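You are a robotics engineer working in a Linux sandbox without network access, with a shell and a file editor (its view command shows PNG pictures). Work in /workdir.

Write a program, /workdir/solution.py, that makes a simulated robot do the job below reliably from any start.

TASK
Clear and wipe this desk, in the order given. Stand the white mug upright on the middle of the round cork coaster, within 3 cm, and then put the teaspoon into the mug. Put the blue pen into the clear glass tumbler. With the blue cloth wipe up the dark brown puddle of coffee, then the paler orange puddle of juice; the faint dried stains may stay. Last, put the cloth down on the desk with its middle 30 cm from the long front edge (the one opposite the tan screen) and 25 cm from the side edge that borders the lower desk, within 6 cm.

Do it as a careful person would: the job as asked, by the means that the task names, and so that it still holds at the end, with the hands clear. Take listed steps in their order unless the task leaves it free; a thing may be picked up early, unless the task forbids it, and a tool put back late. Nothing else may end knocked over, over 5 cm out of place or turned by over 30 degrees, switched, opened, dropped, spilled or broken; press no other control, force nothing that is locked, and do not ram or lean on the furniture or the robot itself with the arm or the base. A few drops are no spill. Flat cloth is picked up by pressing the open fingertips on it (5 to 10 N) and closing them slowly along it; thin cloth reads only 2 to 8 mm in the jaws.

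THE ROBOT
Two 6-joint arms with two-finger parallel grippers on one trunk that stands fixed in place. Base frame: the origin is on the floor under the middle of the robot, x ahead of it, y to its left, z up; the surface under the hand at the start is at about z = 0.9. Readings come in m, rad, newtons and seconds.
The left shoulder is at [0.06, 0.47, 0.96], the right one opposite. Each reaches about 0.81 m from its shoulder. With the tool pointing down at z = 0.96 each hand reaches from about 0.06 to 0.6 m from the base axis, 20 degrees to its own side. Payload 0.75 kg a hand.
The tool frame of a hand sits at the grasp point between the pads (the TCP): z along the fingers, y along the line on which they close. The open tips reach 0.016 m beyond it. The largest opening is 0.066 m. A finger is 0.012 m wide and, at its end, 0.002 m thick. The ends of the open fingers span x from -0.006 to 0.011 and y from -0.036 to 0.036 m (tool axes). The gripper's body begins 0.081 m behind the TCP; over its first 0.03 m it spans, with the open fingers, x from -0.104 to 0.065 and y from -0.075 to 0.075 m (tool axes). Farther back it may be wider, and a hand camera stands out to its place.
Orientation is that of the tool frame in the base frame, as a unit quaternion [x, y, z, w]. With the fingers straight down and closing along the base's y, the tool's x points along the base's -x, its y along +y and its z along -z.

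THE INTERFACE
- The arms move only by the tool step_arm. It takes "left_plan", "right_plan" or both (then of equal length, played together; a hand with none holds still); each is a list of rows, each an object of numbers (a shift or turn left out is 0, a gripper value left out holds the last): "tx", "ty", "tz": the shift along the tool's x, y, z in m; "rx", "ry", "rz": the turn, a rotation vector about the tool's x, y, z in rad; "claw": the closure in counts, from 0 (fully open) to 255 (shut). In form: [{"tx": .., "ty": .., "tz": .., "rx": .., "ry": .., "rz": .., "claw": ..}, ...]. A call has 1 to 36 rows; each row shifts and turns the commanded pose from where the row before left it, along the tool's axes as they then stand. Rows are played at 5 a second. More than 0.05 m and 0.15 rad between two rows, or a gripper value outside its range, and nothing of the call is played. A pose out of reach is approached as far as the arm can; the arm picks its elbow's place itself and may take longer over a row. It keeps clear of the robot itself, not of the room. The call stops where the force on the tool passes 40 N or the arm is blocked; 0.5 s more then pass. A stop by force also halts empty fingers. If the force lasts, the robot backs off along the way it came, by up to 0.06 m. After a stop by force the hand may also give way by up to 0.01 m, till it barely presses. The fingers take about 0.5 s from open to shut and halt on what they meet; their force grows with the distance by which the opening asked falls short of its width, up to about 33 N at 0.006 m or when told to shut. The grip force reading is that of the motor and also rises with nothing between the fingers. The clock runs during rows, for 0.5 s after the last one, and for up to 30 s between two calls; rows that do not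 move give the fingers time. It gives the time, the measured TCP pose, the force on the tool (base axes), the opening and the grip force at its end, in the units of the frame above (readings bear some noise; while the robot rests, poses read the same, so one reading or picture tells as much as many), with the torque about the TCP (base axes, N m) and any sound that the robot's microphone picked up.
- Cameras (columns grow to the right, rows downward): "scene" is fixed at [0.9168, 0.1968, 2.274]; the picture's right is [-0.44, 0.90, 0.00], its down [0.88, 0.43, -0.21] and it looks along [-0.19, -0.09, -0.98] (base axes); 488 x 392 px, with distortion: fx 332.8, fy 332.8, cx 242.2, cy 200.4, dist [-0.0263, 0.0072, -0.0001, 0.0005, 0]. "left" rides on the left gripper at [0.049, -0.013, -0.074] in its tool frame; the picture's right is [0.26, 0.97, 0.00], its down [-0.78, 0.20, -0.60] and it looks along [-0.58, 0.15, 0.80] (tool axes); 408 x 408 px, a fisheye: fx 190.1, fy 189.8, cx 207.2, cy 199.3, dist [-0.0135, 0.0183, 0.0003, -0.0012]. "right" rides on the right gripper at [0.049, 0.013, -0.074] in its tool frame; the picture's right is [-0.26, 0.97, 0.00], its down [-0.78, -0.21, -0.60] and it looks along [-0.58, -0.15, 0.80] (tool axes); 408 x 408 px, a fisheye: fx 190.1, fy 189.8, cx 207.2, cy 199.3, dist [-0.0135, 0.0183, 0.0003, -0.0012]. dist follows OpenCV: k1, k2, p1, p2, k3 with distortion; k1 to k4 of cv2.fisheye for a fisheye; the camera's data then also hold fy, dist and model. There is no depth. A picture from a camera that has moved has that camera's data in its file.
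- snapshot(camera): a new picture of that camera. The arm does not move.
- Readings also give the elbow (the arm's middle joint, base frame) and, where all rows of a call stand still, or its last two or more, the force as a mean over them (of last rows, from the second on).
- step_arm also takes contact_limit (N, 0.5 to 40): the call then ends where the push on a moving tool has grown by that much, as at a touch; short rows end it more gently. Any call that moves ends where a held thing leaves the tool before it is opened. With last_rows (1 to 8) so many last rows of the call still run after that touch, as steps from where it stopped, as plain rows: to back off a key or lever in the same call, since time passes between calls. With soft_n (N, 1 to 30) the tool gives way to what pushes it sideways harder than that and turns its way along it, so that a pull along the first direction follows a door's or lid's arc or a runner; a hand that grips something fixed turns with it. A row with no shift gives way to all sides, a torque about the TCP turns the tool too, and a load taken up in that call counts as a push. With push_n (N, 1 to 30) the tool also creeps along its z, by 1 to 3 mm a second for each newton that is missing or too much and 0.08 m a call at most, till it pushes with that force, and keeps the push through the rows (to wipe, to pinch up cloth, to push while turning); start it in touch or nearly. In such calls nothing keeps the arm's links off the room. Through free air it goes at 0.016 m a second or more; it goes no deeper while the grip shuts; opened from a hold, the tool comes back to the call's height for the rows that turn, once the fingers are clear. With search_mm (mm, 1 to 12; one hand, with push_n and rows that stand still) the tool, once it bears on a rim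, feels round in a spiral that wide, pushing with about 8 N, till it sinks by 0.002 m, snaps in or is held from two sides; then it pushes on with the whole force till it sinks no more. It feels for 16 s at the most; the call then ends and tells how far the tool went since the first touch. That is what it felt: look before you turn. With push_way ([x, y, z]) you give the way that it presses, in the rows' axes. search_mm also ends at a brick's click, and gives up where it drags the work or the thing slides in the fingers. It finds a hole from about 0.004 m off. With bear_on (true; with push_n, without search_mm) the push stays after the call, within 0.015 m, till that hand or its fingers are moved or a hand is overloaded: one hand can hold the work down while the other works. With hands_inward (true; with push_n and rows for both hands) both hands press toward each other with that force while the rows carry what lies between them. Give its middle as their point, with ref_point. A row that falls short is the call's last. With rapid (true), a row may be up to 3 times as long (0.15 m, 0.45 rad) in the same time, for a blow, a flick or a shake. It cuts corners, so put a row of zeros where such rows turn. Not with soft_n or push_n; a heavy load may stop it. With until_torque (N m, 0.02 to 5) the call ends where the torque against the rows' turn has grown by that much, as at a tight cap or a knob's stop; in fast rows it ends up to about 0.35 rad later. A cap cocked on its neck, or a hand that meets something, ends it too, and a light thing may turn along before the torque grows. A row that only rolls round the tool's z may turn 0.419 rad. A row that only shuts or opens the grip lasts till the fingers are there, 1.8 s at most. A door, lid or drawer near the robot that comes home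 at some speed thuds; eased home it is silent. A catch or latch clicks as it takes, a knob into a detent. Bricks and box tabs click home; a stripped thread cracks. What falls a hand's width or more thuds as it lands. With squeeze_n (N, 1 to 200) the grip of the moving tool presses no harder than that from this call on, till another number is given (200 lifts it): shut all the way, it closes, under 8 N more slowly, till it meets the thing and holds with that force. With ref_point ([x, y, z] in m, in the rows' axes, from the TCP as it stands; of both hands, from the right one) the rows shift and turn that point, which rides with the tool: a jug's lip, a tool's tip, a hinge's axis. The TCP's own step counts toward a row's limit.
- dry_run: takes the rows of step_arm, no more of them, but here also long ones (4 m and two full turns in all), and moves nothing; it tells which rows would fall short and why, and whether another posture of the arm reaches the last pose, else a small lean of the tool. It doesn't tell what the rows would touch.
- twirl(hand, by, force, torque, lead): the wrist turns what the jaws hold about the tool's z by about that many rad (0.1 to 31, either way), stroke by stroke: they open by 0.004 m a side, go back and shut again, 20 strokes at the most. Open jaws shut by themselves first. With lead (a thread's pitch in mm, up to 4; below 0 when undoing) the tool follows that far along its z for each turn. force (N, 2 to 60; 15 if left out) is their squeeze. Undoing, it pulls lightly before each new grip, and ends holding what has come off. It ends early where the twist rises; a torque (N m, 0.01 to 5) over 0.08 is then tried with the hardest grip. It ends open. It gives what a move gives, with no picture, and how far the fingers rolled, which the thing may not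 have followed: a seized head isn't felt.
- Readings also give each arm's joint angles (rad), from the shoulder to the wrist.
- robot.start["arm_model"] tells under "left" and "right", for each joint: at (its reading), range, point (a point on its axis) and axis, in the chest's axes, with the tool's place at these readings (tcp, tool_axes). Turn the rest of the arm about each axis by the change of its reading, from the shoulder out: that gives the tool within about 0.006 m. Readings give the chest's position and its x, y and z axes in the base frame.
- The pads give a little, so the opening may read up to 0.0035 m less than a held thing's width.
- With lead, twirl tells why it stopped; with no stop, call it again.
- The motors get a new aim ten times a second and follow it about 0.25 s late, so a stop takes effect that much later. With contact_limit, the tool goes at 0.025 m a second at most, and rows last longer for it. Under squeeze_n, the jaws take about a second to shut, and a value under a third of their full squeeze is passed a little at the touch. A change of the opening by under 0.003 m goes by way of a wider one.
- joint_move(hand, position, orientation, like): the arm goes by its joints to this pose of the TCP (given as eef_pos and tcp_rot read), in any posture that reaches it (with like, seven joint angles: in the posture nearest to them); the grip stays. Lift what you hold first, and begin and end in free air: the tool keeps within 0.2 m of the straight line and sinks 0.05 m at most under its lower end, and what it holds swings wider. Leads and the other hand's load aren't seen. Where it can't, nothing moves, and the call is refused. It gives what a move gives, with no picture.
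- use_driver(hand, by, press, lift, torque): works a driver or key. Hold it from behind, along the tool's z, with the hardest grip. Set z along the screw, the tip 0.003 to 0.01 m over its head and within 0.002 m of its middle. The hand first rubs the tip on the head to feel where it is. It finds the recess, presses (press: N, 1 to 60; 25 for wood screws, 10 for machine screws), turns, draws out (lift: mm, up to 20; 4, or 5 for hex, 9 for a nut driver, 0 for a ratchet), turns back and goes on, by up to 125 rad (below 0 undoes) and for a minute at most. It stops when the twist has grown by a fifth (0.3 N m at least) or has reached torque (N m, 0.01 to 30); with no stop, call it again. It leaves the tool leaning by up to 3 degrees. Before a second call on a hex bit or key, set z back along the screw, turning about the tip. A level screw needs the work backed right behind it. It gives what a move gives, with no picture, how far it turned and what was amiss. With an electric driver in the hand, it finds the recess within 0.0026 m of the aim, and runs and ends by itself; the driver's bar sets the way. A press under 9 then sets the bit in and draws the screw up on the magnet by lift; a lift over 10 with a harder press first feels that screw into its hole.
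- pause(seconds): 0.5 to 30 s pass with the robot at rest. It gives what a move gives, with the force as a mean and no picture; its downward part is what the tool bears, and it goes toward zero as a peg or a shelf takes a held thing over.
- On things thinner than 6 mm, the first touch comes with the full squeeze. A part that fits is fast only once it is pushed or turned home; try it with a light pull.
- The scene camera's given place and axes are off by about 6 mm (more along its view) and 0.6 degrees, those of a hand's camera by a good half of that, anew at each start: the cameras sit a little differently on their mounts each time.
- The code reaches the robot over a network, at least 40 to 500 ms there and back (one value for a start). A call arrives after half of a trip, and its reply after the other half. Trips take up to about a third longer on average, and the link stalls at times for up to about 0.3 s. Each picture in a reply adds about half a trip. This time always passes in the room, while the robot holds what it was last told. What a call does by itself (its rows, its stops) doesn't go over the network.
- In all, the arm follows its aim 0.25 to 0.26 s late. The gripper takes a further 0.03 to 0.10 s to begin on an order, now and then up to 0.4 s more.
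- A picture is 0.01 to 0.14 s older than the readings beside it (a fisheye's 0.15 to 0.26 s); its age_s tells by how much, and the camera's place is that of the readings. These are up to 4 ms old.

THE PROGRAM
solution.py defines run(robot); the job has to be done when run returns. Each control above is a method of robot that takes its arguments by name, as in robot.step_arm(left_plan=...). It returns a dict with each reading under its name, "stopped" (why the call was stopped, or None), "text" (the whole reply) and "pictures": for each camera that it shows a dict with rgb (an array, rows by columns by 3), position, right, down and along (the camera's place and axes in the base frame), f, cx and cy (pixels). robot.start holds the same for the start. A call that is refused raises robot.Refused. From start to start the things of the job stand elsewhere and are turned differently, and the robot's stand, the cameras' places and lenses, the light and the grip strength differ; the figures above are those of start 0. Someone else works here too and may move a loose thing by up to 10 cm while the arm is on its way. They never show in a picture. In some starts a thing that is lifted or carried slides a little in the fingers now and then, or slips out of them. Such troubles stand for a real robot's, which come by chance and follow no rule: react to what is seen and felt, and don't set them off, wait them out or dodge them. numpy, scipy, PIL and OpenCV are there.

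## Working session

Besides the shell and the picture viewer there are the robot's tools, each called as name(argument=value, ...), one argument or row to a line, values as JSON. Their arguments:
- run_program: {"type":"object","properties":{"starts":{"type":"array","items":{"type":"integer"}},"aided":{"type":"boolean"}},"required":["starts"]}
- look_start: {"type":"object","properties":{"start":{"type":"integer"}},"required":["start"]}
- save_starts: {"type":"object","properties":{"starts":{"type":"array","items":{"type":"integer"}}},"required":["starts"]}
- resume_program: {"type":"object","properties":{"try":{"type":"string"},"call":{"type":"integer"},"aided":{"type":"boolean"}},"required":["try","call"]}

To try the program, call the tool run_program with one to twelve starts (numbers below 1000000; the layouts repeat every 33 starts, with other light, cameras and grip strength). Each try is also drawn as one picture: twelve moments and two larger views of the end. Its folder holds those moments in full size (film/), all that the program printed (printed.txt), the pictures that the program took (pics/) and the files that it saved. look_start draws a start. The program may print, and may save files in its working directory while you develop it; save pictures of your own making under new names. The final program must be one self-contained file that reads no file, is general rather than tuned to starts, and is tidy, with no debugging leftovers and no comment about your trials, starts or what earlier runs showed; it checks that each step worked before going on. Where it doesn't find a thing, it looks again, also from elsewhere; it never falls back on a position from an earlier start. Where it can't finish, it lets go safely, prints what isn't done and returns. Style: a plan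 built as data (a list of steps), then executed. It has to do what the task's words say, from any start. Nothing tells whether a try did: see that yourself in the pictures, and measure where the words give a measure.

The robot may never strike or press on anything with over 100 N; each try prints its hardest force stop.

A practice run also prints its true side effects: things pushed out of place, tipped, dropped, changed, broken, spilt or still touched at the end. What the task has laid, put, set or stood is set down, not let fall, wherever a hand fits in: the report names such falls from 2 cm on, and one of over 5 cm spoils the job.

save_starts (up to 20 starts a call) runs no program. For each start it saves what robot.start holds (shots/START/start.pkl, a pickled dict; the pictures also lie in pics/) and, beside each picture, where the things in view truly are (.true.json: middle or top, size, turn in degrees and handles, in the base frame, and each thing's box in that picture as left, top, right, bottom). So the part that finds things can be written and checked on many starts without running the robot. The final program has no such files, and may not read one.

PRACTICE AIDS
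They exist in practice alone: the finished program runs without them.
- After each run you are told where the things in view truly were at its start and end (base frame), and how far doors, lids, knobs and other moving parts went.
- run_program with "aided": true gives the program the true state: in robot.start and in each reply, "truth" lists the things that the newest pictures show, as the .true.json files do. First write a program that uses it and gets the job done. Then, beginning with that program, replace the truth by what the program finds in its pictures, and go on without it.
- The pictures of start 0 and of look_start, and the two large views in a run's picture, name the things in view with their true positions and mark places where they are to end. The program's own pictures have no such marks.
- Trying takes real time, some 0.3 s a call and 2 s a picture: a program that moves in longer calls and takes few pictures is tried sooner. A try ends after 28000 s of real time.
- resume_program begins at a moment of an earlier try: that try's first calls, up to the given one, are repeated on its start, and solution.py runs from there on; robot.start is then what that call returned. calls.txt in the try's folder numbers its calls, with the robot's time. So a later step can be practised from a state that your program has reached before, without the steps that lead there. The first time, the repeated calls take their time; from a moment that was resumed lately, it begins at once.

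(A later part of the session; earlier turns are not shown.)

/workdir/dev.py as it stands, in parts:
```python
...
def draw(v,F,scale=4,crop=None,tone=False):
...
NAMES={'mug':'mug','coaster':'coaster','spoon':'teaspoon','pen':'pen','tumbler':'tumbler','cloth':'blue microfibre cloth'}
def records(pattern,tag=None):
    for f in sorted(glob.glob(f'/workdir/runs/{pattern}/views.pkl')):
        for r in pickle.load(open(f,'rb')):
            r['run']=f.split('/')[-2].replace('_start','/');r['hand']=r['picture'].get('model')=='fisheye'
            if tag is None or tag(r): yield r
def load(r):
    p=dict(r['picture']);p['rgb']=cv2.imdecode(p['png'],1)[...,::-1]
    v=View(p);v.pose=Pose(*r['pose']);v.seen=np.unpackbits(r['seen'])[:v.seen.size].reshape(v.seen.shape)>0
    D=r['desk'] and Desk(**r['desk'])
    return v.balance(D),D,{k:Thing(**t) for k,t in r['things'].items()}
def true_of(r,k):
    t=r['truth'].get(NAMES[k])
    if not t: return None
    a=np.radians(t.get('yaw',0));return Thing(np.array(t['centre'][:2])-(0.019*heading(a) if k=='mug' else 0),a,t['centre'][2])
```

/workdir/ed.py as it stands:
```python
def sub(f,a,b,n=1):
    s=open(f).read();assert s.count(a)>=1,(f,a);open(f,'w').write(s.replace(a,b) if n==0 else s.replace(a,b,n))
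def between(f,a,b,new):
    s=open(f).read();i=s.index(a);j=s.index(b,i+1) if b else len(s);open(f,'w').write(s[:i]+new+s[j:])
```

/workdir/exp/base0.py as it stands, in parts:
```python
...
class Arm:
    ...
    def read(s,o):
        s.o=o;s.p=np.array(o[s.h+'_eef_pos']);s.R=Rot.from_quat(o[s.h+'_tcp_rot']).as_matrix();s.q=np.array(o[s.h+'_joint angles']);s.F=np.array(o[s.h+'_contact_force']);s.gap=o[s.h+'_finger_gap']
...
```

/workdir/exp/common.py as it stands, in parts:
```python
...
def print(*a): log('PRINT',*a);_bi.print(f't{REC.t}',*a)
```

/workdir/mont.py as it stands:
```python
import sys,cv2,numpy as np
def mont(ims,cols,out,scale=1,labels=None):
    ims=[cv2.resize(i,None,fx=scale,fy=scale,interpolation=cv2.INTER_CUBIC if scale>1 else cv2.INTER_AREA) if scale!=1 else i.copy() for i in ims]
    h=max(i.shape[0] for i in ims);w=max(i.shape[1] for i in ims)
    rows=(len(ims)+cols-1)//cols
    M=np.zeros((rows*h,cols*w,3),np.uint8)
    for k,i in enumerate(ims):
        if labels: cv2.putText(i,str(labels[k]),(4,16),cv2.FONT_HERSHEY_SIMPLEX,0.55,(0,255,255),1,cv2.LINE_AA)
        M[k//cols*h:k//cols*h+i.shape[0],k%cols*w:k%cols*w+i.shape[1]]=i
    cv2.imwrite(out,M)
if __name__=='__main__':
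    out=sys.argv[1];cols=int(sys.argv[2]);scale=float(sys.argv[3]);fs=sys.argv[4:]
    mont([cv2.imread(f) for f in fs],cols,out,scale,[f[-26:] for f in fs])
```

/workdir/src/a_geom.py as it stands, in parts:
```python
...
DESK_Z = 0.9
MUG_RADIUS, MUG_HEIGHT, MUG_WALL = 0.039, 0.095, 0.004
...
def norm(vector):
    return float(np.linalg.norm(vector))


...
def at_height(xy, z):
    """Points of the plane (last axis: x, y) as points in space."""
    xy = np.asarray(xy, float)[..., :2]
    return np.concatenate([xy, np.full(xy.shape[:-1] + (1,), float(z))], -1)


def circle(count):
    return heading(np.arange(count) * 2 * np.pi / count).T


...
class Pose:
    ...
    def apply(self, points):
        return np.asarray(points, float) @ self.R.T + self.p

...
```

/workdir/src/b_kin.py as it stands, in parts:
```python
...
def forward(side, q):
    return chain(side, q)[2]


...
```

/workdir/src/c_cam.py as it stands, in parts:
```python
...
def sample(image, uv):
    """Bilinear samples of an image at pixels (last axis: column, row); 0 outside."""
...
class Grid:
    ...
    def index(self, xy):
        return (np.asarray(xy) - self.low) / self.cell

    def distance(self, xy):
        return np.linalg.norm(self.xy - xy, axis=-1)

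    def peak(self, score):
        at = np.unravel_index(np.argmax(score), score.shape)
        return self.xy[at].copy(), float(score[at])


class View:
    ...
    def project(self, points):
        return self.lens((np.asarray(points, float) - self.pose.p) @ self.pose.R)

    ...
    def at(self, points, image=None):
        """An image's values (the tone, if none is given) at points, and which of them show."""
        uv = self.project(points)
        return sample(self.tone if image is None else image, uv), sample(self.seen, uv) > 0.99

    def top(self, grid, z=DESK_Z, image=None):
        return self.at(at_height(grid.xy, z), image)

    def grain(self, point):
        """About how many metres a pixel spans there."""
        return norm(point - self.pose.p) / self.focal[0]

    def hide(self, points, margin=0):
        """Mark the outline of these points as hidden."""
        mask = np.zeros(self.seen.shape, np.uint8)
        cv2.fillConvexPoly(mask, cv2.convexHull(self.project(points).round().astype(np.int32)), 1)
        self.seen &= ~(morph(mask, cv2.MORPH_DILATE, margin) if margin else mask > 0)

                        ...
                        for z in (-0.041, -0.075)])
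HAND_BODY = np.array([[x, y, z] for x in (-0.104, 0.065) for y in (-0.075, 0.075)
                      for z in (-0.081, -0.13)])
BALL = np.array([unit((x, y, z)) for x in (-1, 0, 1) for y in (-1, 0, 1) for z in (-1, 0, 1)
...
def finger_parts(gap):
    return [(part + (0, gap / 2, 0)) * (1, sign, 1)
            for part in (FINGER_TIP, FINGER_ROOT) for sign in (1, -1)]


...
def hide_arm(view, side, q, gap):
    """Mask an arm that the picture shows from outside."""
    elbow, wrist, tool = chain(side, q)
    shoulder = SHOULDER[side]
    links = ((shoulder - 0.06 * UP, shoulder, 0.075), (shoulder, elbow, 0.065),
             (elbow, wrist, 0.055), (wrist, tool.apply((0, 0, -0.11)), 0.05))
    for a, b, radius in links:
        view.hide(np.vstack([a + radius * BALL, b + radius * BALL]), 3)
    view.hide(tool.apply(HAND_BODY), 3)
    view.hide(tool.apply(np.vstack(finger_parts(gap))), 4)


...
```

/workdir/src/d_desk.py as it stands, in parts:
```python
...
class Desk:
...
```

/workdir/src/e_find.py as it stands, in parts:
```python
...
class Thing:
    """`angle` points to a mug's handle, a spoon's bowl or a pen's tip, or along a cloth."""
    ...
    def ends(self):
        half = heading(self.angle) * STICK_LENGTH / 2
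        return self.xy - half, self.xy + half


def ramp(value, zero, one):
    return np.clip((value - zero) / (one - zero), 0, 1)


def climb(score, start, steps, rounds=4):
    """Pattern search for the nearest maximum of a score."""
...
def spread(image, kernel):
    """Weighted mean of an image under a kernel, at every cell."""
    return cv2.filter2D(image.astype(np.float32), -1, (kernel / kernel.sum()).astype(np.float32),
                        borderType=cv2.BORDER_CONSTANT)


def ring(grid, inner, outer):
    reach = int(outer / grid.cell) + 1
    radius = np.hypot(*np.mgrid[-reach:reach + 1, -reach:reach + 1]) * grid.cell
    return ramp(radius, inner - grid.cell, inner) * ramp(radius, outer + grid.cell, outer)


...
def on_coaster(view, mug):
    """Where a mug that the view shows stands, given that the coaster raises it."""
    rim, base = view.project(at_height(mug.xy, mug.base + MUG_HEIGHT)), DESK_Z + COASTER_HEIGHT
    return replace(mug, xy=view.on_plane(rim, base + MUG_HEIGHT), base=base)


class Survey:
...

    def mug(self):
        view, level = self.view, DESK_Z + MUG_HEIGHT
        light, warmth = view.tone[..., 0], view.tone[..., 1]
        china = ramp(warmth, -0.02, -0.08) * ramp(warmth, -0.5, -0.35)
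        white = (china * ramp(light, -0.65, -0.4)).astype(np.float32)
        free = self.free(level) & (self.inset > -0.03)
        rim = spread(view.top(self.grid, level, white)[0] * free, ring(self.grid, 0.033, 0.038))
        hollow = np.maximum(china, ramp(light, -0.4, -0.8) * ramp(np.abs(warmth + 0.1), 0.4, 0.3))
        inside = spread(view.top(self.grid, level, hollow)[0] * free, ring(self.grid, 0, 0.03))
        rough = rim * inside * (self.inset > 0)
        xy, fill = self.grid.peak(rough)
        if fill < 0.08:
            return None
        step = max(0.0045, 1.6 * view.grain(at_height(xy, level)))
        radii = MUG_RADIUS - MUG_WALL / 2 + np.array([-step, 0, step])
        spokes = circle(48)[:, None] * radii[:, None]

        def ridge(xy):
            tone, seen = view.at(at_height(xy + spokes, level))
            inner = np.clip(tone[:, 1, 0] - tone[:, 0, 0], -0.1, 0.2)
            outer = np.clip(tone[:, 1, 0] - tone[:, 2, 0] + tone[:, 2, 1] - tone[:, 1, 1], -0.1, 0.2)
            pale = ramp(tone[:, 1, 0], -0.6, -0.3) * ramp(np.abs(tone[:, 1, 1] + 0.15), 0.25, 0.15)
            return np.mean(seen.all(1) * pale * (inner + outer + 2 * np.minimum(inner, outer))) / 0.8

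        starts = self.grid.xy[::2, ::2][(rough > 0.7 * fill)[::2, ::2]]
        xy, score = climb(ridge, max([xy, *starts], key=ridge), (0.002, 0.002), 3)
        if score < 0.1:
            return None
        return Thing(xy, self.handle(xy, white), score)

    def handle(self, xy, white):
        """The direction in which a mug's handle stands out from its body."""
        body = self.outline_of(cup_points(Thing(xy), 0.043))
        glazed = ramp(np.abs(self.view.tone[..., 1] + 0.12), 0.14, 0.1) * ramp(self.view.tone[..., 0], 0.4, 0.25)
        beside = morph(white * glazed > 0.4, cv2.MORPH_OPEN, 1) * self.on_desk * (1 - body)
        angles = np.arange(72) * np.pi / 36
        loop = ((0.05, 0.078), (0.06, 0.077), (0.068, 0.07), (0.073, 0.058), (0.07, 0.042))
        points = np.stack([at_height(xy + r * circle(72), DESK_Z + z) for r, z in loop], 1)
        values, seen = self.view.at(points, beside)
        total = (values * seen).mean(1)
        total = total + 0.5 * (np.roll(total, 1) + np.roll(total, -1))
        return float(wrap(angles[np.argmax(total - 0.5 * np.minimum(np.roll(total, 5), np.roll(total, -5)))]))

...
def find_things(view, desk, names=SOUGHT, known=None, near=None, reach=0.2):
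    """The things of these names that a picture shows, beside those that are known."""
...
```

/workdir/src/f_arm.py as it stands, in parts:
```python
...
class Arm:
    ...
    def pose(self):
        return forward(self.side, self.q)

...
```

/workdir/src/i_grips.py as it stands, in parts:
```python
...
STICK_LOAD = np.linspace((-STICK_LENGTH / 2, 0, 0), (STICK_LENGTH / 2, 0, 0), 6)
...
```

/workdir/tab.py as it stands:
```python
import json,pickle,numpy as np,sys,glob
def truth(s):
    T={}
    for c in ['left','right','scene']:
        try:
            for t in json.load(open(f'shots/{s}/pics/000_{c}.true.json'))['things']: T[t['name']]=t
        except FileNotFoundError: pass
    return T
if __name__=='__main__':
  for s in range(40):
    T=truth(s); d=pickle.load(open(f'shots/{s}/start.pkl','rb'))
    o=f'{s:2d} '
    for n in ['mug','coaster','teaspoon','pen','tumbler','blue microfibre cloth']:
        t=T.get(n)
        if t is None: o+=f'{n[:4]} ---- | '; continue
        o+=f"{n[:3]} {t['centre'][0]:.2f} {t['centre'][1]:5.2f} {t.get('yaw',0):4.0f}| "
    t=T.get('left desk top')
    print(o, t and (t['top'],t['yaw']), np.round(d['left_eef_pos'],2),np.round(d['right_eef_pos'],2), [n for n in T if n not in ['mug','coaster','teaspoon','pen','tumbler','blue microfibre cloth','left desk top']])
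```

```bash
cd /workdir && cat > exp/t.py <<'E'
exec(open('/workdir/dev.py').read())
ims=[];labs=[]
for r in records('015_start3[789]',lambda r:r['load'] in('spoon','pen')):
    v,D,F=load(r);name={'spoon':'mug','pen':'tumbler'}[r['load']];T=true_of(r,name)
    im=draw(v,{name:T},1 if r['hand'] else 4,None if r['hand'] else (at_height(T.xy,0.98),40))
    ims.append(cv2.resize(im,(300,300),interpolation=cv2.INTER_AREA));labs.append(f"{r['run']} {r['call']} {r['tag'][-16:]}")
print(len(ims));mont(ims[:24],6,'v/a.png',1,labs)
E
python exp/t.py
```

```text
28
```

View /workdir/v/a.png

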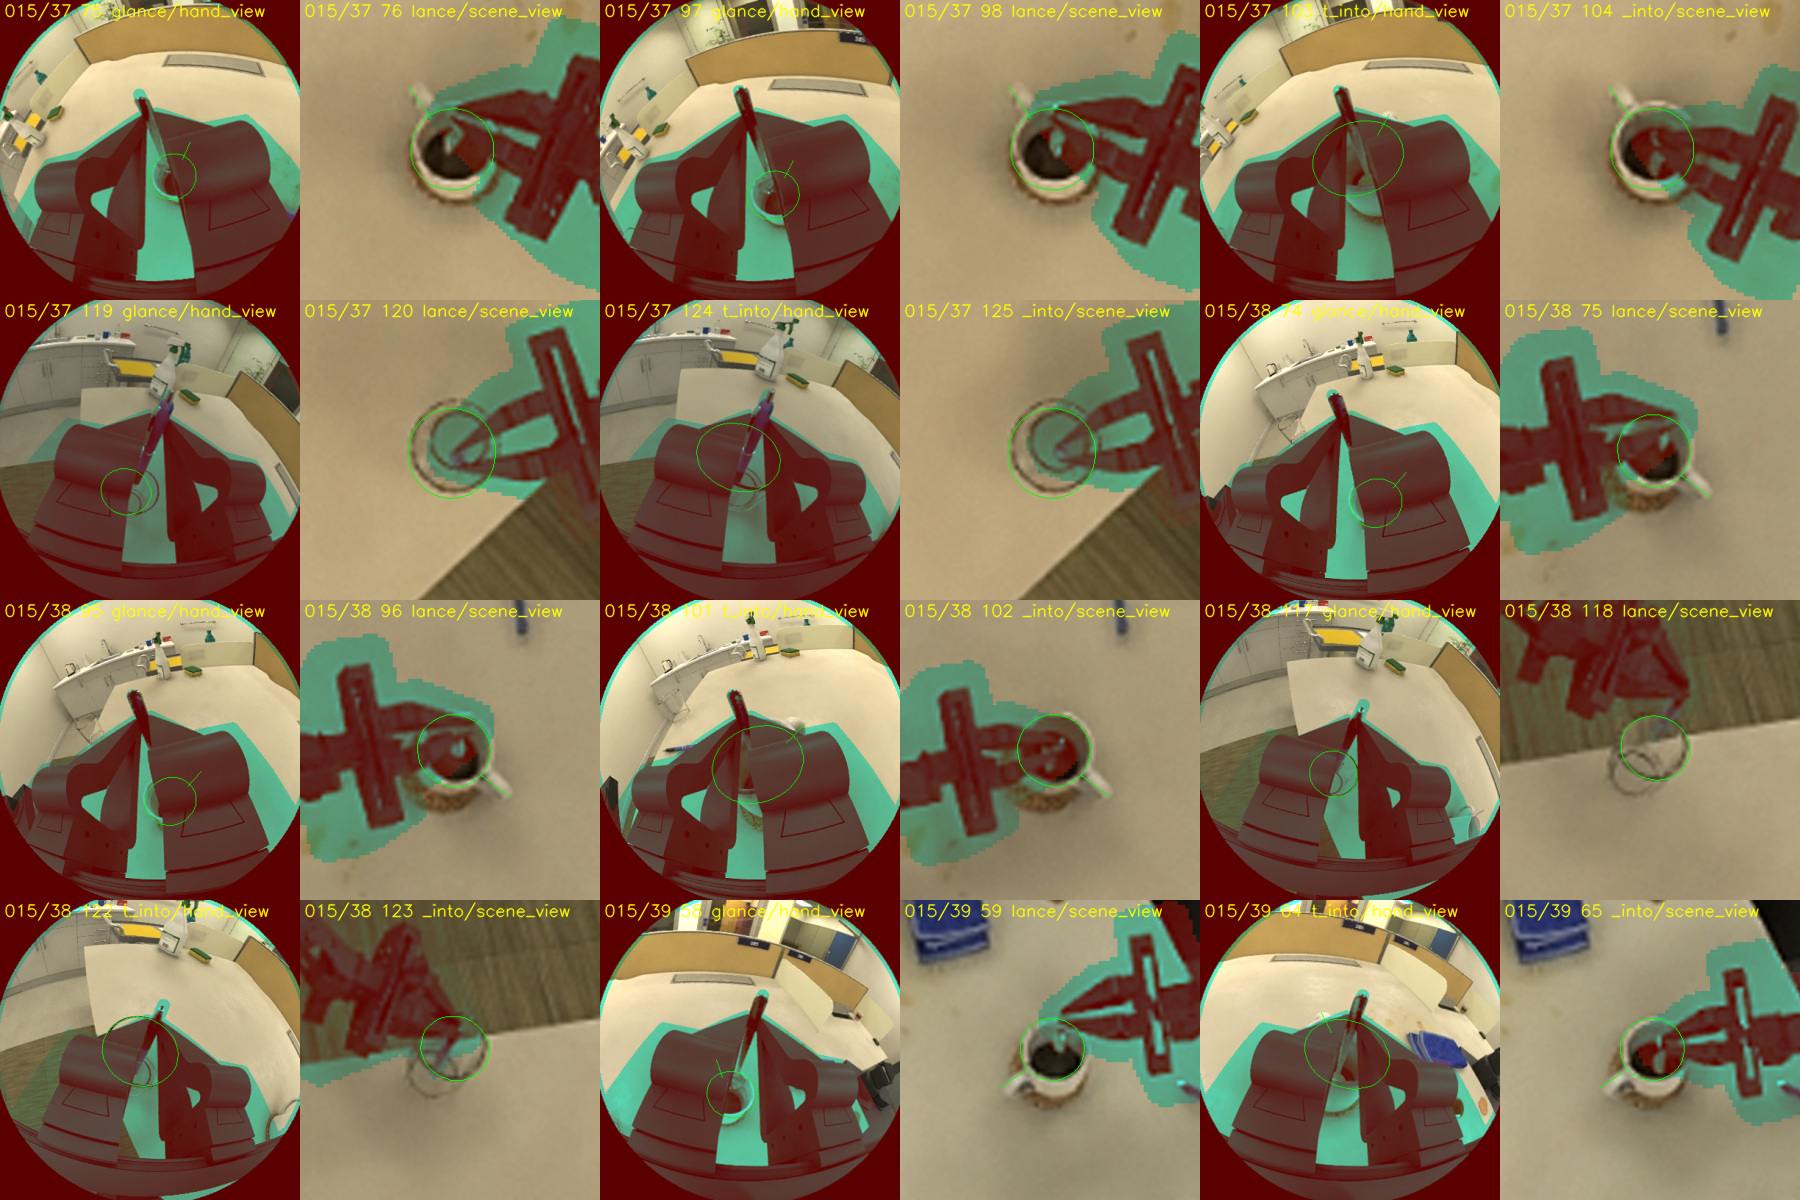

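```bash
cd /workdir && cat > exp/evalmug.py <<'E'
"""python exp/evalmug.py PATTERN name [hand|scene] : finder over all recorded views, near the true place"""
exec(open('/workdir/dev.py').read())
name=sys.argv[2];S=Counter();bad=[];errs={True:[],False:[]}
for r in records(sys.argv[1],lambda r:r['desk'] and r['load']!=name and name not in r['in_cups'] and not('prepare' in r['tag'] and not r['hand'] and 'survey' not in r['tag'])):
    if len(sys.argv)>3 and r['hand']!=(sys.argv[3]=='hand'): continue
    if 'calibrate' in r['tag']: continue
    T=true_of(r,name)
    if T is None or T.score>0.96 or r['truth'][NAMES[name]].get('tilt',0)>20 and name in('mug','tumbler'): continue
    v,D,F=load(r)
    if r['hand'] and norm(v.pose.p[:2]-T.xy)>0.3: continue
    if name=='mug' and T.score>0.951: T.base=0.906
    P=at_height(T.xy+0.037*circle(32),0.995) if name in('mug','tumbler') else at_height(np.linspace(*T.ends(),16),0.905) if name in('pen','spoon') else at_height(T.xy+0.045*circle(32),0.906)
    vis=v.at(P)[1].mean()
    if vis<0.25: continue
    others={k:t for k,t in F.items() if k!=name and {k,name}!={'mug','coaster'}}
    f=find_things(v,D,[name],others,T.xy+(0.02,-0.013),0.19).get(name)
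    if f and name=='mug' and T.base>DESK_Z and f.base==DESK_Z: f=on_coaster(v,f)
    e=None if f is None else norm(f.xy-T.xy)
    k='miss' if e is None else 'ok' if e<0.014 else 'wrong'
    S[('hand' if r['hand'] else 'scene','full' if vis>0.8 else 'part',k)]+=1
    if k=='ok': errs[r['hand']].append((e,f.score))
    else:
        im=draw(v,{name:T} if f is None else {name:f},1 if r['hand'] else 4,None if r['hand'] else (at_height(T.xy,0.96),32))
        bad.append((cv2.resize(im,(256,256),interpolation=cv2.INTER_AREA),f"{r['run']} {r['call']} {vis:.1f} {'' if f is None else f'{e*1e3:.0f} {f.score:.2f}'}"))
for k in sorted(S): print(k,S[k])
for h,e in errs.items():
    if e: print('hand' if h else 'scene','err',np.percentile(np.array(e)[:,0],[50,90]).round(4),'score',np.percentile(np.array(e)[:,1],[0,5,25,50]).round(2))
if bad:
    bad=bad[::-(-len(bad)//28)];mont([b[0] for b in bad],7,'v/a.png',1,[b[1] for b in bad])
E
time python exp/evalmug.py '01[35]*' mug
```

```text
('hand', 'full', 'miss') 19
('hand', 'full', 'ok') 44
('hand', 'full', 'wrong') 2
('hand', 'part', 'miss') 7
('hand', 'part', 'ok') 22
('hand', 'part', 'wrong') 2
('scene', 'full', 'ok') 242
('scene', 'full', 'wrong') 4
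('scene', 'part', 'miss') 20
('scene', 'part', 'ok') 29
('scene', 'part', 'wrong') 2
hand err [0.0057 0.008 ] score [0.17 0.21 0.29 0.35]
scene err [0.005  0.0093] score [0.22 0.27 0.43 0.55]
real	1m1.453s
user	0m59.032s
sys	0m2.221s
```

View /workdir/v/a.png

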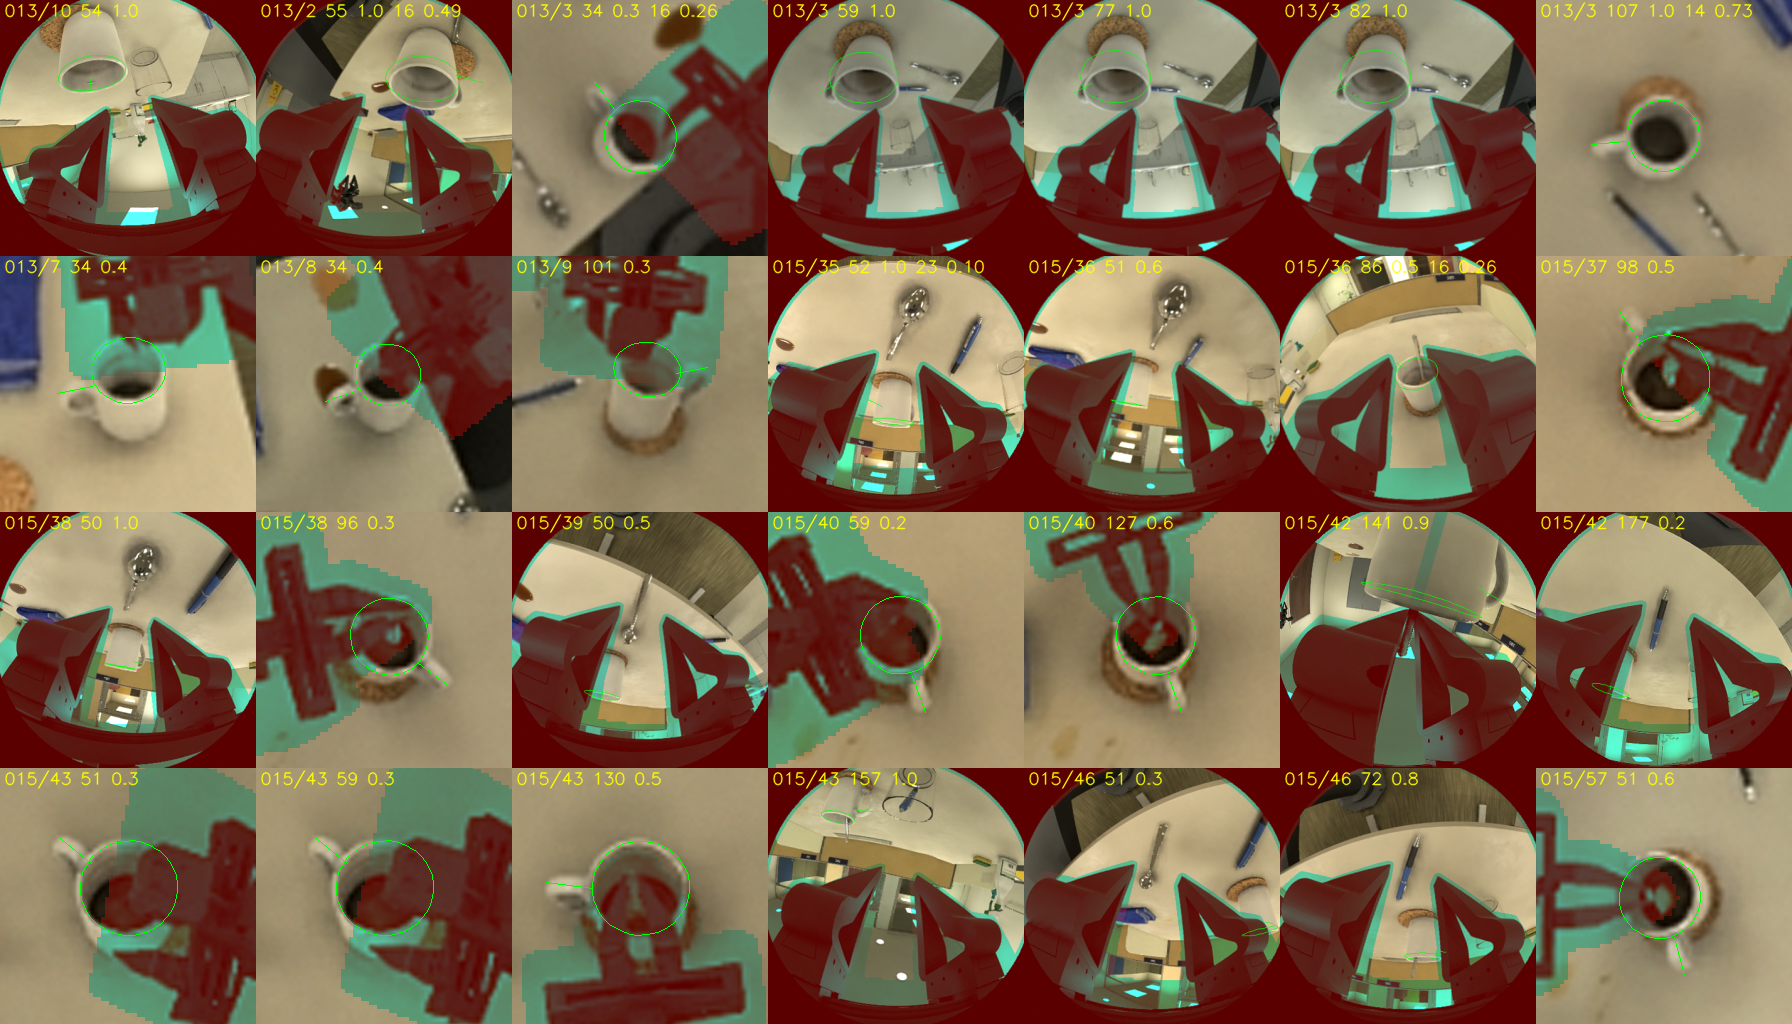

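```bash
cd /workdir && grep -n "MAP\|PRINT\|PLAN" runs/015_start42/log.txt | cut -c1-190 | head -30; cat > exp/t.py <<'E'
exec(open('/workdir/dev.py').read())
ims=[];labs=[]
for r in records('015_start42',lambda r:not r['hand'] and 'survey' in r['tag']):
    v,D,F=load(r);T=true_of(r,'mug')
    F=find_things(v,D)
    ims.append(draw(v,F,4,(at_height(T.xy,0.9),55)));labs.append(f"{r['run']} {r['call']} {r['tag'][-16:]}")
print(len(ims));mont(ims[:8],4,'v/a.png',1,labs)
E
python exp/t.py
```

```text
1:MAP  mug -- coaster [-5 -5](0.48) spoon [  9 -18](0.53) pen [-3 -4](0.58) tumbler [-6 -6](0.49) cloth [-16  -4](1.00) coffee @[0.189 0.109] juice @[0.061 0.06 ]
4:MAP  mug -- coaster [-6 -5](0.47) spoon [  8 -17](0.55) pen [-3 -4](0.57) tumbler [-6 -6](0.49) cloth [-16  -5](1.00) coffee @[0.189 0.109] juice @[0.061 0.06 ]
12:MAP  mug -- coaster [ 0 -1](0.47) spoon [ 15 -14](0.55) pen [ 0 -5](0.57) tumbler [ 0 -3](0.48) cloth [-11  -1](1.00) coffee @[0.189 0.108] juice @[0.061 0.06 ]
22:MAP  mug -- coaster [ 0 -4](0.47) spoon [  9 -13](0.54) pen [ 1 -7](0.57) tumbler [ 1 -5](0.47) cloth [-11  -4](1.00) coffee @[0.189 0.109] juice @[0.061 0.06 ]
25:MAP  mug -- coaster [ 1 -4](0.47) spoon [ 12 -14](0.54) pen [ 1 -7](0.56) tumbler [ 1 -5](0.48) cloth [-11  -4](1.00) coffee @[0.189 0.109] juice @[0.061 0.06 ]
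26:MAP  mug -- coaster [ 1 -4](0.47) spoon [ 12 -14](0.54) pen [ 1 -7](0.56) tumbler [ 1 -5](0.48) cloth [-11  -4](1.00) coffee @[0.189 0.109] juice @[0.061 0.06 ]
28:MAP  mug -- coaster [ 1 -4](0.47) spoon [ 12 -14](0.54) pen [ 1 -7](0.56) tumbler [ 1 -5](0.48) cloth [-11  -4](1.00) coffee @[0.189 0.109] juice @[0.061 0.06 ]
29:MAP  mug [ 1 -4](0.88) coaster [ 1 -4](0.47) spoon [ 12 -14](0.54) pen [ 1 -7](0.56) tumbler [ 1 -5](0.48) cloth [-11  -4](1.00) coffee @[0.189 0.109] juice @[0.061 0.06 ]
31:PLAN mug left cost 0.02 tilt 0 [-0.12  0.05  1.76 -0.    1.33  0.23] -> [-0.63  0.21  1.53  0.    1.4  -0.28]
53:MAP  mug -- coaster -- spoon [ 0 -6](0.64) pen [ -5 -17](0.43) tumbler [ 1 -5](0.47) cloth [-11  -4](1.00) coffee @[0.189 0.109] juice @[0.061 0.06 ]
54:MAP  mug -- coaster -- spoon [ 0 -6](0.64) pen [ -5 -17](0.43) tumbler [ 1 -5](0.47) cloth [-11  -4](1.00) coffee @[0.189 0.109] juice @[0.061 0.06 ]
56:MAP  mug -- coaster -- spoon [ 0 -6](0.64) pen [ -5 -17](0.43) tumbler [ 1 -5](0.47) cloth [-11  -4](1.00) coffee @[0.189 0.109] juice @[0.061 0.06 ]
57:MAP  mug -- coaster -- spoon [ 0 -6](0.64) pen [ -5 -17](0.43) tumbler [ 1 -5](0.47) cloth [-11  -4](1.00) coffee @[0.189 0.109] juice @[0.061 0.06 ]
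59:MAP  mug -- coaster -- spoon [ 0 -6](0.64) pen [ -5 -17](0.43) tumbler [ 1 -5](0.47) cloth [-11  -4](1.00) coffee @[0.189 0.109] juice @[0.061 0.06 ]
60:MAP  mug -- coaster -- spoon [ 0 -6](0.64) pen [ -5 -17](0.43) tumbler [ 1 -5](0.47) cloth [-11  -4](1.00) coffee @[0.189 0.109] juice @[0.061 0.06 ]
62:MAP  mug -- coaster -- spoon [ 0 -6](0.64) pen [ -5 -17](0.43) tumbler [ 1 -5](0.47) cloth [-11  -4](1.00) coffee @[0.189 0.109] juice @[0.061 0.06 ]
63:MAP  mug -- coaster -- spoon [ 0 -6](0.64) pen [ -5 -17](0.43) tumbler [ 1 -5](0.47) cloth [-11  -4](1.00) coffee @[0.189 0.109] juice @[0.061 0.06 ]
65:MAP  mug -- coaster -- spoon [ 0 -6](0.64) pen [ -5 -17](0.43) tumbler [ 1 -5](0.47) cloth [-11  -4](1.00) coffee @[0.189 0.109] juice @[0.061 0.06 ]
66:MAP  mug -- coaster -- spoon [ 0 -6](0.64) pen [ -5 -17](0.43) tumbler [ 1 -5](0.47) cloth [-11  -4](1.00) coffee @[0.189 0.109] juice @[0.061 0.06 ]
69:MAP  mug -- coaster -- spoon [ 0 -6](0.64) pen [ -5 -17](0.43) tumbler [ 1 -5](0.47) cloth [-11  -4](1.00) coffee @[0.189 0.109] juice @[0.061 0.06 ]
70:MAP  mug -- coaster -- spoon [ 0 -6](0.64) pen [ -5 -17](0.43) tumbler [ 1 -5](0.47) cloth [-11  -4](1.00) coffee @[0.189 0.109] juice @[0.061 0.06 ]
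72:MAP  mug -- coaster -- spoon [ 0 -6](0.64) pen [ -5 -17](0.43) tumbler [ 1 -5](0.47) cloth [-11  -4](1.00) coffee @[0.189 0.109] juice @[0.061 0.06 ]
73:MAP  mug -- coaster -- spoon [ 0 -6](0.64) pen [ -5 -17](0.43) tumbler [ 1 -5](0.47) cloth [-11  -4](1.00) coffee @[0.189 0.109] juice @[0.061 0.06 ]
75:MAP  mug -- coaster -- spoon [ 0 -6](0.64) pen [ -5 -17](0.43) tumbler [ 1 -5](0.47) cloth [-11  -4](1.00) coffee @[0.189 0.109] juice @[0.061 0.06 ]
76:MAP  mug -- coaster -- spoon [ 0 -6](0.64) pen [ -5 -17](0.43) tumbler [ 1 -5](0.47) cloth [-11  -4](1.00) coffee @[0.189 0.109] juice @[0.061 0.06 ]
78:MAP  mug -- coaster -- spoon [ 0 -6](0.64) pen [ -5 -17](0.43) tumbler [ 1 -5](0.47) cloth [-11  -4](1.00) coffee @[0.189 0.109] juice @[0.061 0.06 ]
79:MAP  mug -- coaster -- spoon [ 0 -6](0.64) pen [ -5 -17](0.43) tumbler [ 1 -5](0.47) cloth [-11  -4](1.00) coffee @[0.189 0.109] juice @[0.061 0.06 ]
81:MAP  mug -- coaster -- spoon [ 0 -6](0.64) pen [ -5 -17](0.43) tumbler [ 1 -5](0.47) cloth [-11  -4](1.00) coffee @[0.189 0.109] juice @[0.061 0.06 ]
83:MAP  mug -- coaster -- spoon [ 0 -6](0.64) pen [ -5 -17](0.43) tumbler [ 1 -5](0.47) cloth [-11  -4](1.00) coffee @[0.189 0.109] juice @[0.061 0.06 ]
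84:MAP  mug [ 5 -3](0.25) coaster [ 2 -7](0.49) spoon [ 0 -6](0.64) pen [ -5 -17](0.43) tumbler [ 1 -5](0.47) cloth [-11  -4](1.00) coffee @[0.189 0.109] juice @[0.061 0.06 ]
11
```

View /workdir/v/a.png

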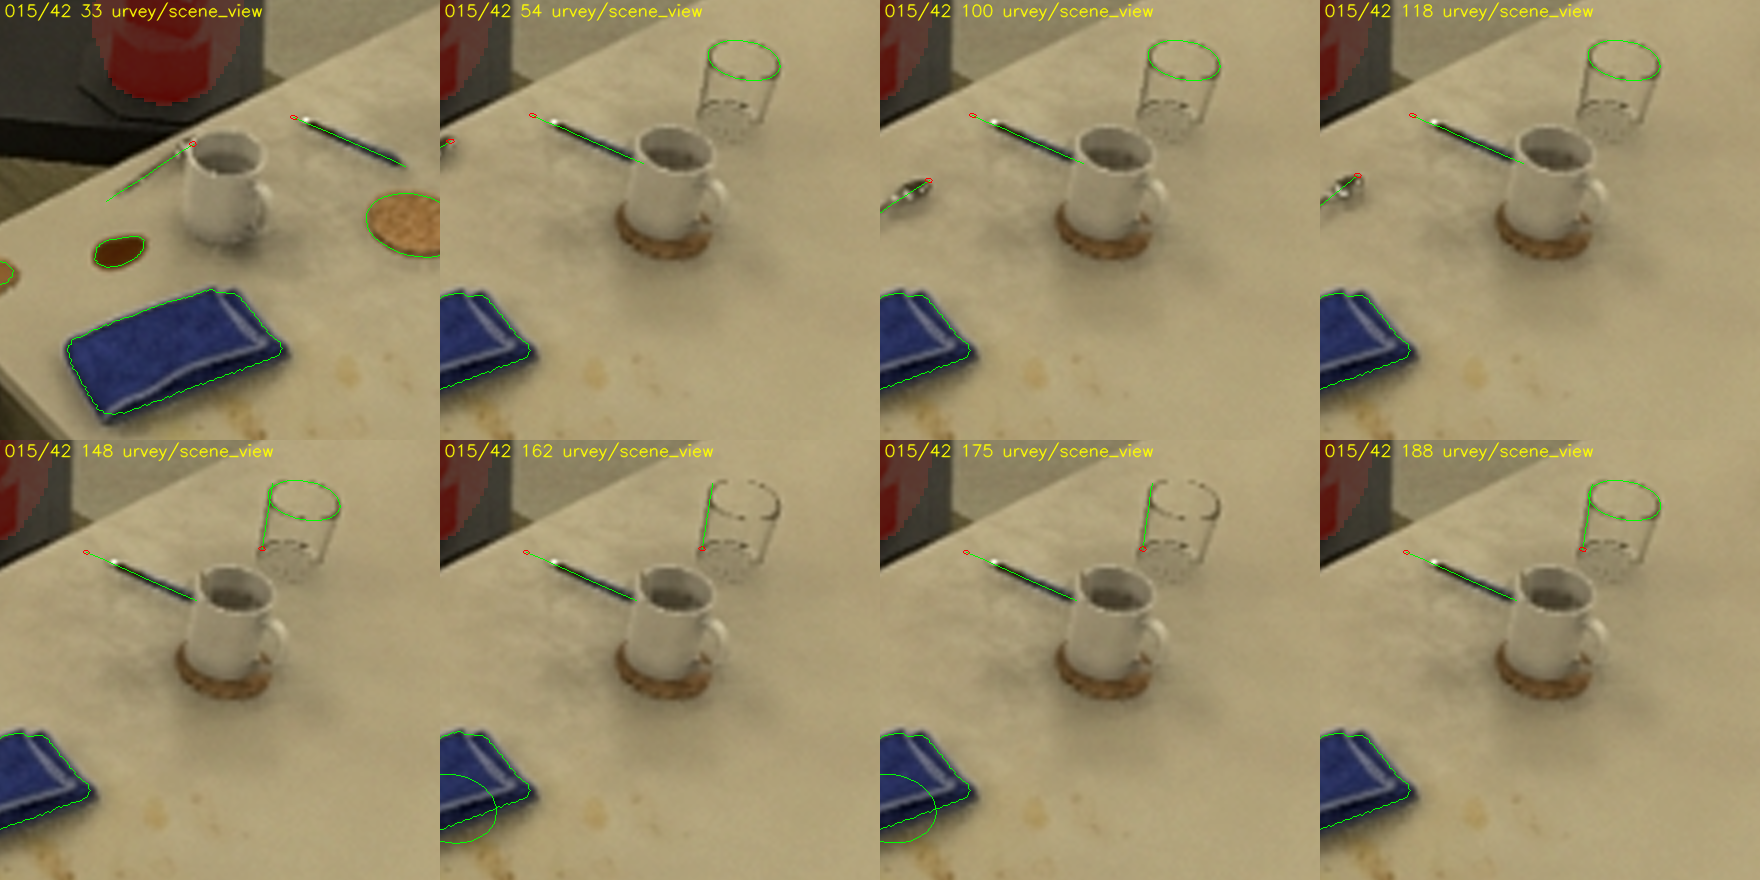

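```bash
cd /workdir && cp -r src /tmp/src_bak2 && python - <<'E'
from ed import *
between('src/e_find.py','    def mug(self):','    def handle(self','''    def mug(self):
        view, free = self.view, (self.view.seen & (self.taken == 0)).astype(np.float32)
        light, warmth = view.tone[..., 0], view.tone[..., 1]
        china = ramp(warmth, -0.02, -0.08) * ramp(warmth, -0.5, -0.35)
        white = (china * ramp(light, -0.65, -0.4)).astype(np.float32)
        hollow = np.maximum(china, ramp(light, -0.4, -0.8) * ramp(np.abs(warmth + 0.1), 0.4, 0.3))

        def share(image, height, inner, outer, unseen):
            """The mean over what shows of a ring at that height; what is hidden tends to `unseen`."""
            shown, total = (spread(view.top(self.grid, DESK_Z + height, layer)[0], ring(self.grid, inner, outer))
                            for layer in (free, image * free))
            return (total + 0.15 * unseen) / (shown + 0.15)

        rough = share(white, MUG_HEIGHT, 0.033, 0.038, 0) * share(hollow, MUG_HEIGHT, 0, 0.03, 0.5) * \\
            share(hollow, MUG_HEIGHT / 2, 0, 0.033, 0.5) * share(hollow, 0.012, 0, 0.028, 0.5) * \\
            (1 - share(white, MUG_HEIGHT, 0.044, 0.052, 0)) * (self.inset > 0)
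        fits = []
        for _ in range(3):
            xy, fill = self.grid.peak(rough)
            near = self.grid.distance(xy) < 0.04
            if fill > 0.04:
                starts = self.grid.xy[::2, ::2][(near & (rough > 0.6 * fill))[::2, ::2]]
                xy, score = climb(self.rim_match, max([xy, *starts], key=self.rim_match), (0.002, 0.002), 3)
                fits.append(Thing(xy, 0.0, score * np.sqrt(sample(rough, self.grid.index(xy)))))
            rough = rough * ~near
        mug = max(fits, key=lambda fit: fit.score, default=None)
        return replace(mug, angle=self.handle(mug.xy, white)) if mug and mug.score > 0.07 else None

    def rim_match(self, xy):
        """How well the picture shows a mug's pale, thin rim around this spot."""
        level = DESK_Z + MUG_HEIGHT
        step = max(0.0045, 1.6 * self.view.grain(at_height(xy, level)))
        radii = MUG_RADIUS - MUG_WALL / 2 + np.array([-step, 0, step])
        tone, seen = self.view.at(at_height(xy + circle(48)[:, None] * radii[:, None], level))
        inner = np.clip(tone[:, 1, 0] - tone[:, 0, 0], -0.1, 0.2)
        outer = np.clip(tone[:, 1, 0] - tone[:, 2, 0] + tone[:, 2, 1] - tone[:, 1, 1], -0.1, 0.2)
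        pale = ramp(tone[:, 1, 0], -0.6, -0.3) * ramp(np.abs(tone[:, 1, 1] + 0.15), 0.25, 0.15)
        shown = seen.all(1)
        return (shown * pale * (inner + outer + 2 * np.minimum(inner, outer))).sum() / (0.6 * shown.sum() + 9.6)

''')
sub('src/c_cam.py','''    view.hide(tool.apply(HAND_BODY), 3)
    view.hide(tool.apply(np.vstack(finger_parts(gap))), 4)''','''    for part in HAND_BODY:
        view.hide(tool.apply(part), 2)
    for part in finger_parts(gap):
        view.hide(tool.apply(part), 2)''')
sub('src/c_cam.py','''HAND_BODY = np.array([[x, y, z] for x in (-0.104, 0.065) for y in (-0.075, 0.075)
                      for z in (-0.081, -0.13)])''','''HAND_BODY = [np.array(list(product(*sides))) for sides in (
    ((-0.03, 0.03), (-0.075, 0.075), (-0.075, -0.115)), ((-0.104, 0.065), (-0.028, 0.028), (-0.075, -0.13)))]''')
sub('dev.py','''    D=r['desk'] and Desk(**r['desk'])''','''    D=r['desk'] and Desk(**r['desk'])
    if not r['hand']:
        v.seen[:]=True
        for h,a in r['arms'].items(): hide_arm(v,h,*a)
        if r['load'] in('spoon','pen'):
            h=r['grip'][0];v.hide((forward(h,r['arms'][h][0])@Pose(*r['grip'][1:3])).apply(STICK_LOAD),1)''')
sub('exp/evalmug.py',"if r['hand'] and norm(v.pose.p[:2]-T.xy)>0.3: continue","if r['hand'] and (norm(v.pose.p[:2]-T.xy)>0.3 or name in('mug','tumbler') and v.pose.p[2]<1.06): continue")
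sub('exp/evalmug.py',"T.xy+(0.02,-0.013),0.19)","None if 'survey' in r['tag'] else T.xy+(0.02,-0.013),0.19)")
E
time python exp/evalmug.py '01[35]*' mug
```

```text
('hand', 'full', 'miss') 20
('hand', 'full', 'ok') 29
('hand', 'part', 'miss') 16
('hand', 'part', 'ok') 6
('scene', 'full', 'miss') 46
('scene', 'full', 'ok') 210
('scene', 'full', 'wrong') 4
('scene', 'part', 'miss') 15
('scene', 'part', 'ok') 24
('scene', 'part', 'wrong') 5
hand err [0.0045 0.0075] score [0.07 0.08 0.23 0.25]
scene err [0.0047 0.0093] score [0.08 0.12 0.16 0.2 ]
real	1m41.076s
user	1m38.425s
sys	0m4.767s
```

View /workdir/v/a.png

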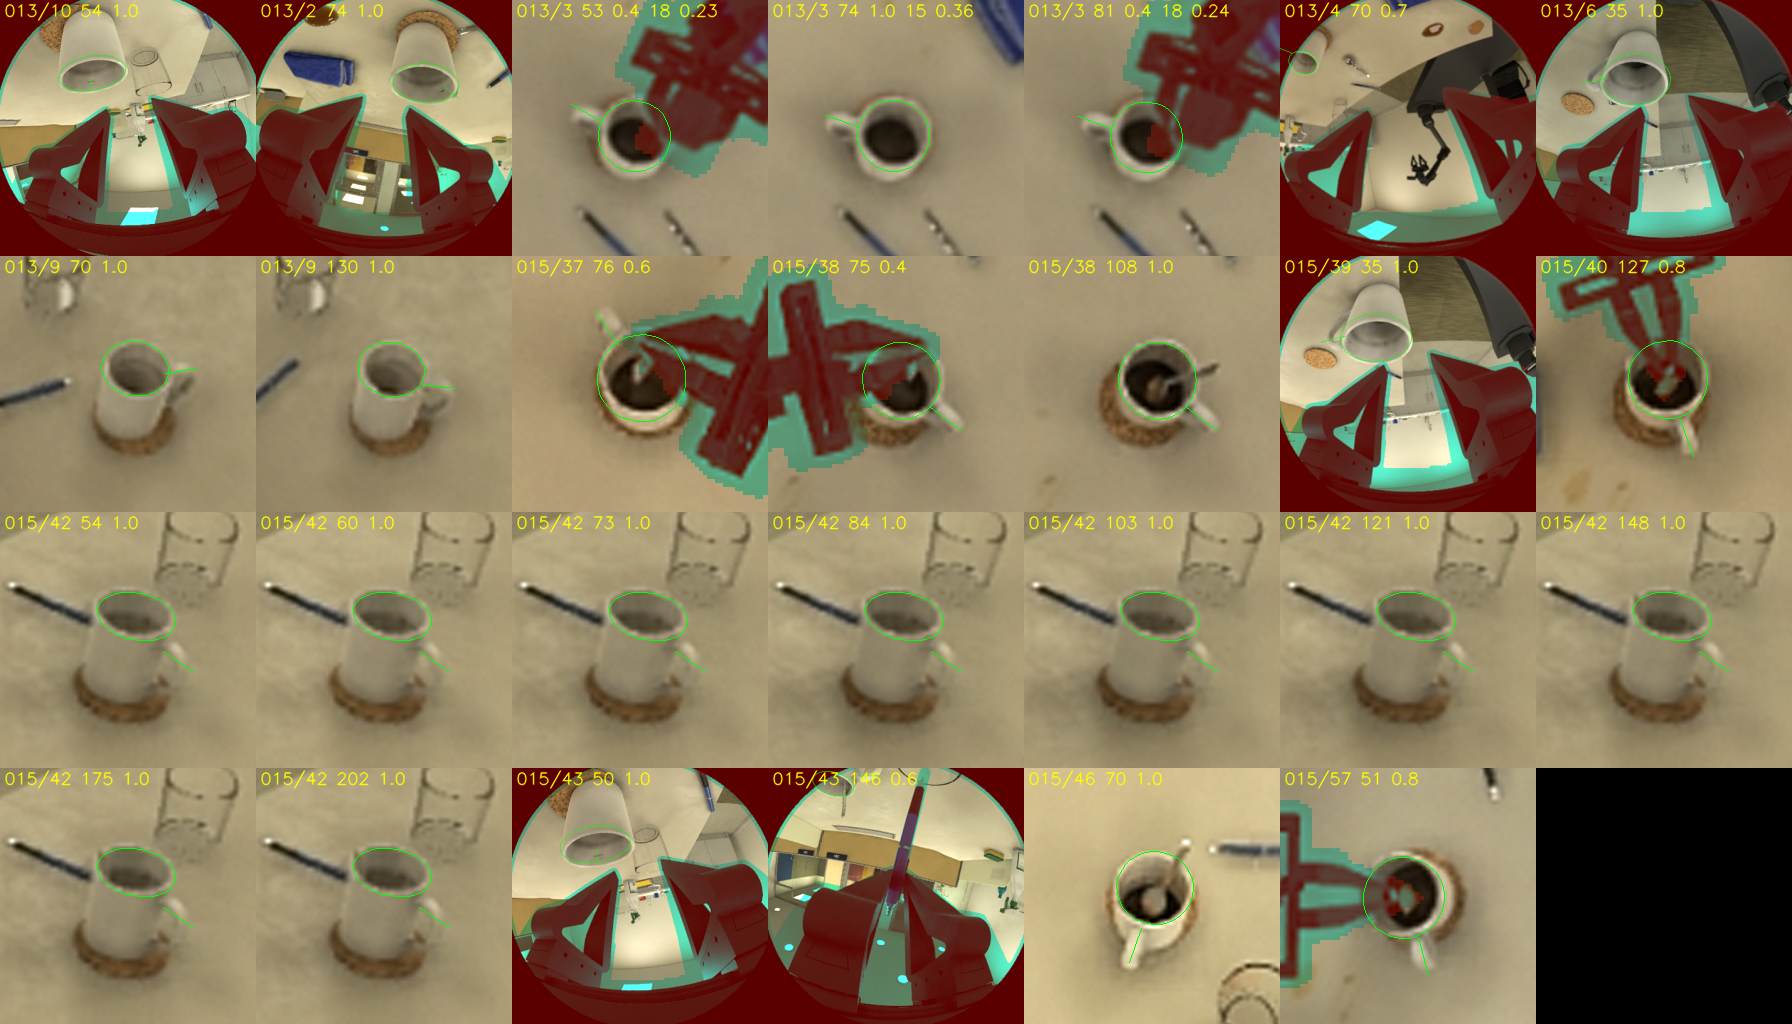

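```bash
cd /workdir && cat > exp/t.py <<'E'
exec(open('/workdir/dev.py').read())
ims=[[],[],[]];labs=[]
for run,call in [('015_start42',54),('015_start38',108),('015_start46',70),('015_start39',35),('015_start37',76),('015_start40',127),('013_start9',70)]:
  for r in records(run,lambda r:r['call']==call):
    v,D,F=load(r);T=true_of(r,'mug')
    c=v.project(at_height(T.xy,0.96)).astype(int);R=100 if r['hand'] else 25
    cut=lambda a:cv2.resize(np.pad(a,((R,R),(R,R),(0,0)))[c[1]:c[1]+2*R,c[0]:c[0]+2*R],(256,256),interpolation=cv2.INTER_NEAREST)
    ims[0].append(cut(v.rgb[...,::-1]))
    ims[1].append(cut(cv2.applyColorMap(np.clip(128+v.tone[...,1]*128/0.25,0,255).astype(np.uint8),cv2.COLORMAP_JET)))
    ims[2].append(cut(cv2.applyColorMap(np.clip(128+v.tone[...,0]*128/0.8,0,255).astype(np.uint8),cv2.COLORMAP_JET)))
mont(sum(ims,[]),7,'v/a.png',1)
E
python exp/t.py
```

```text
(no output)
```

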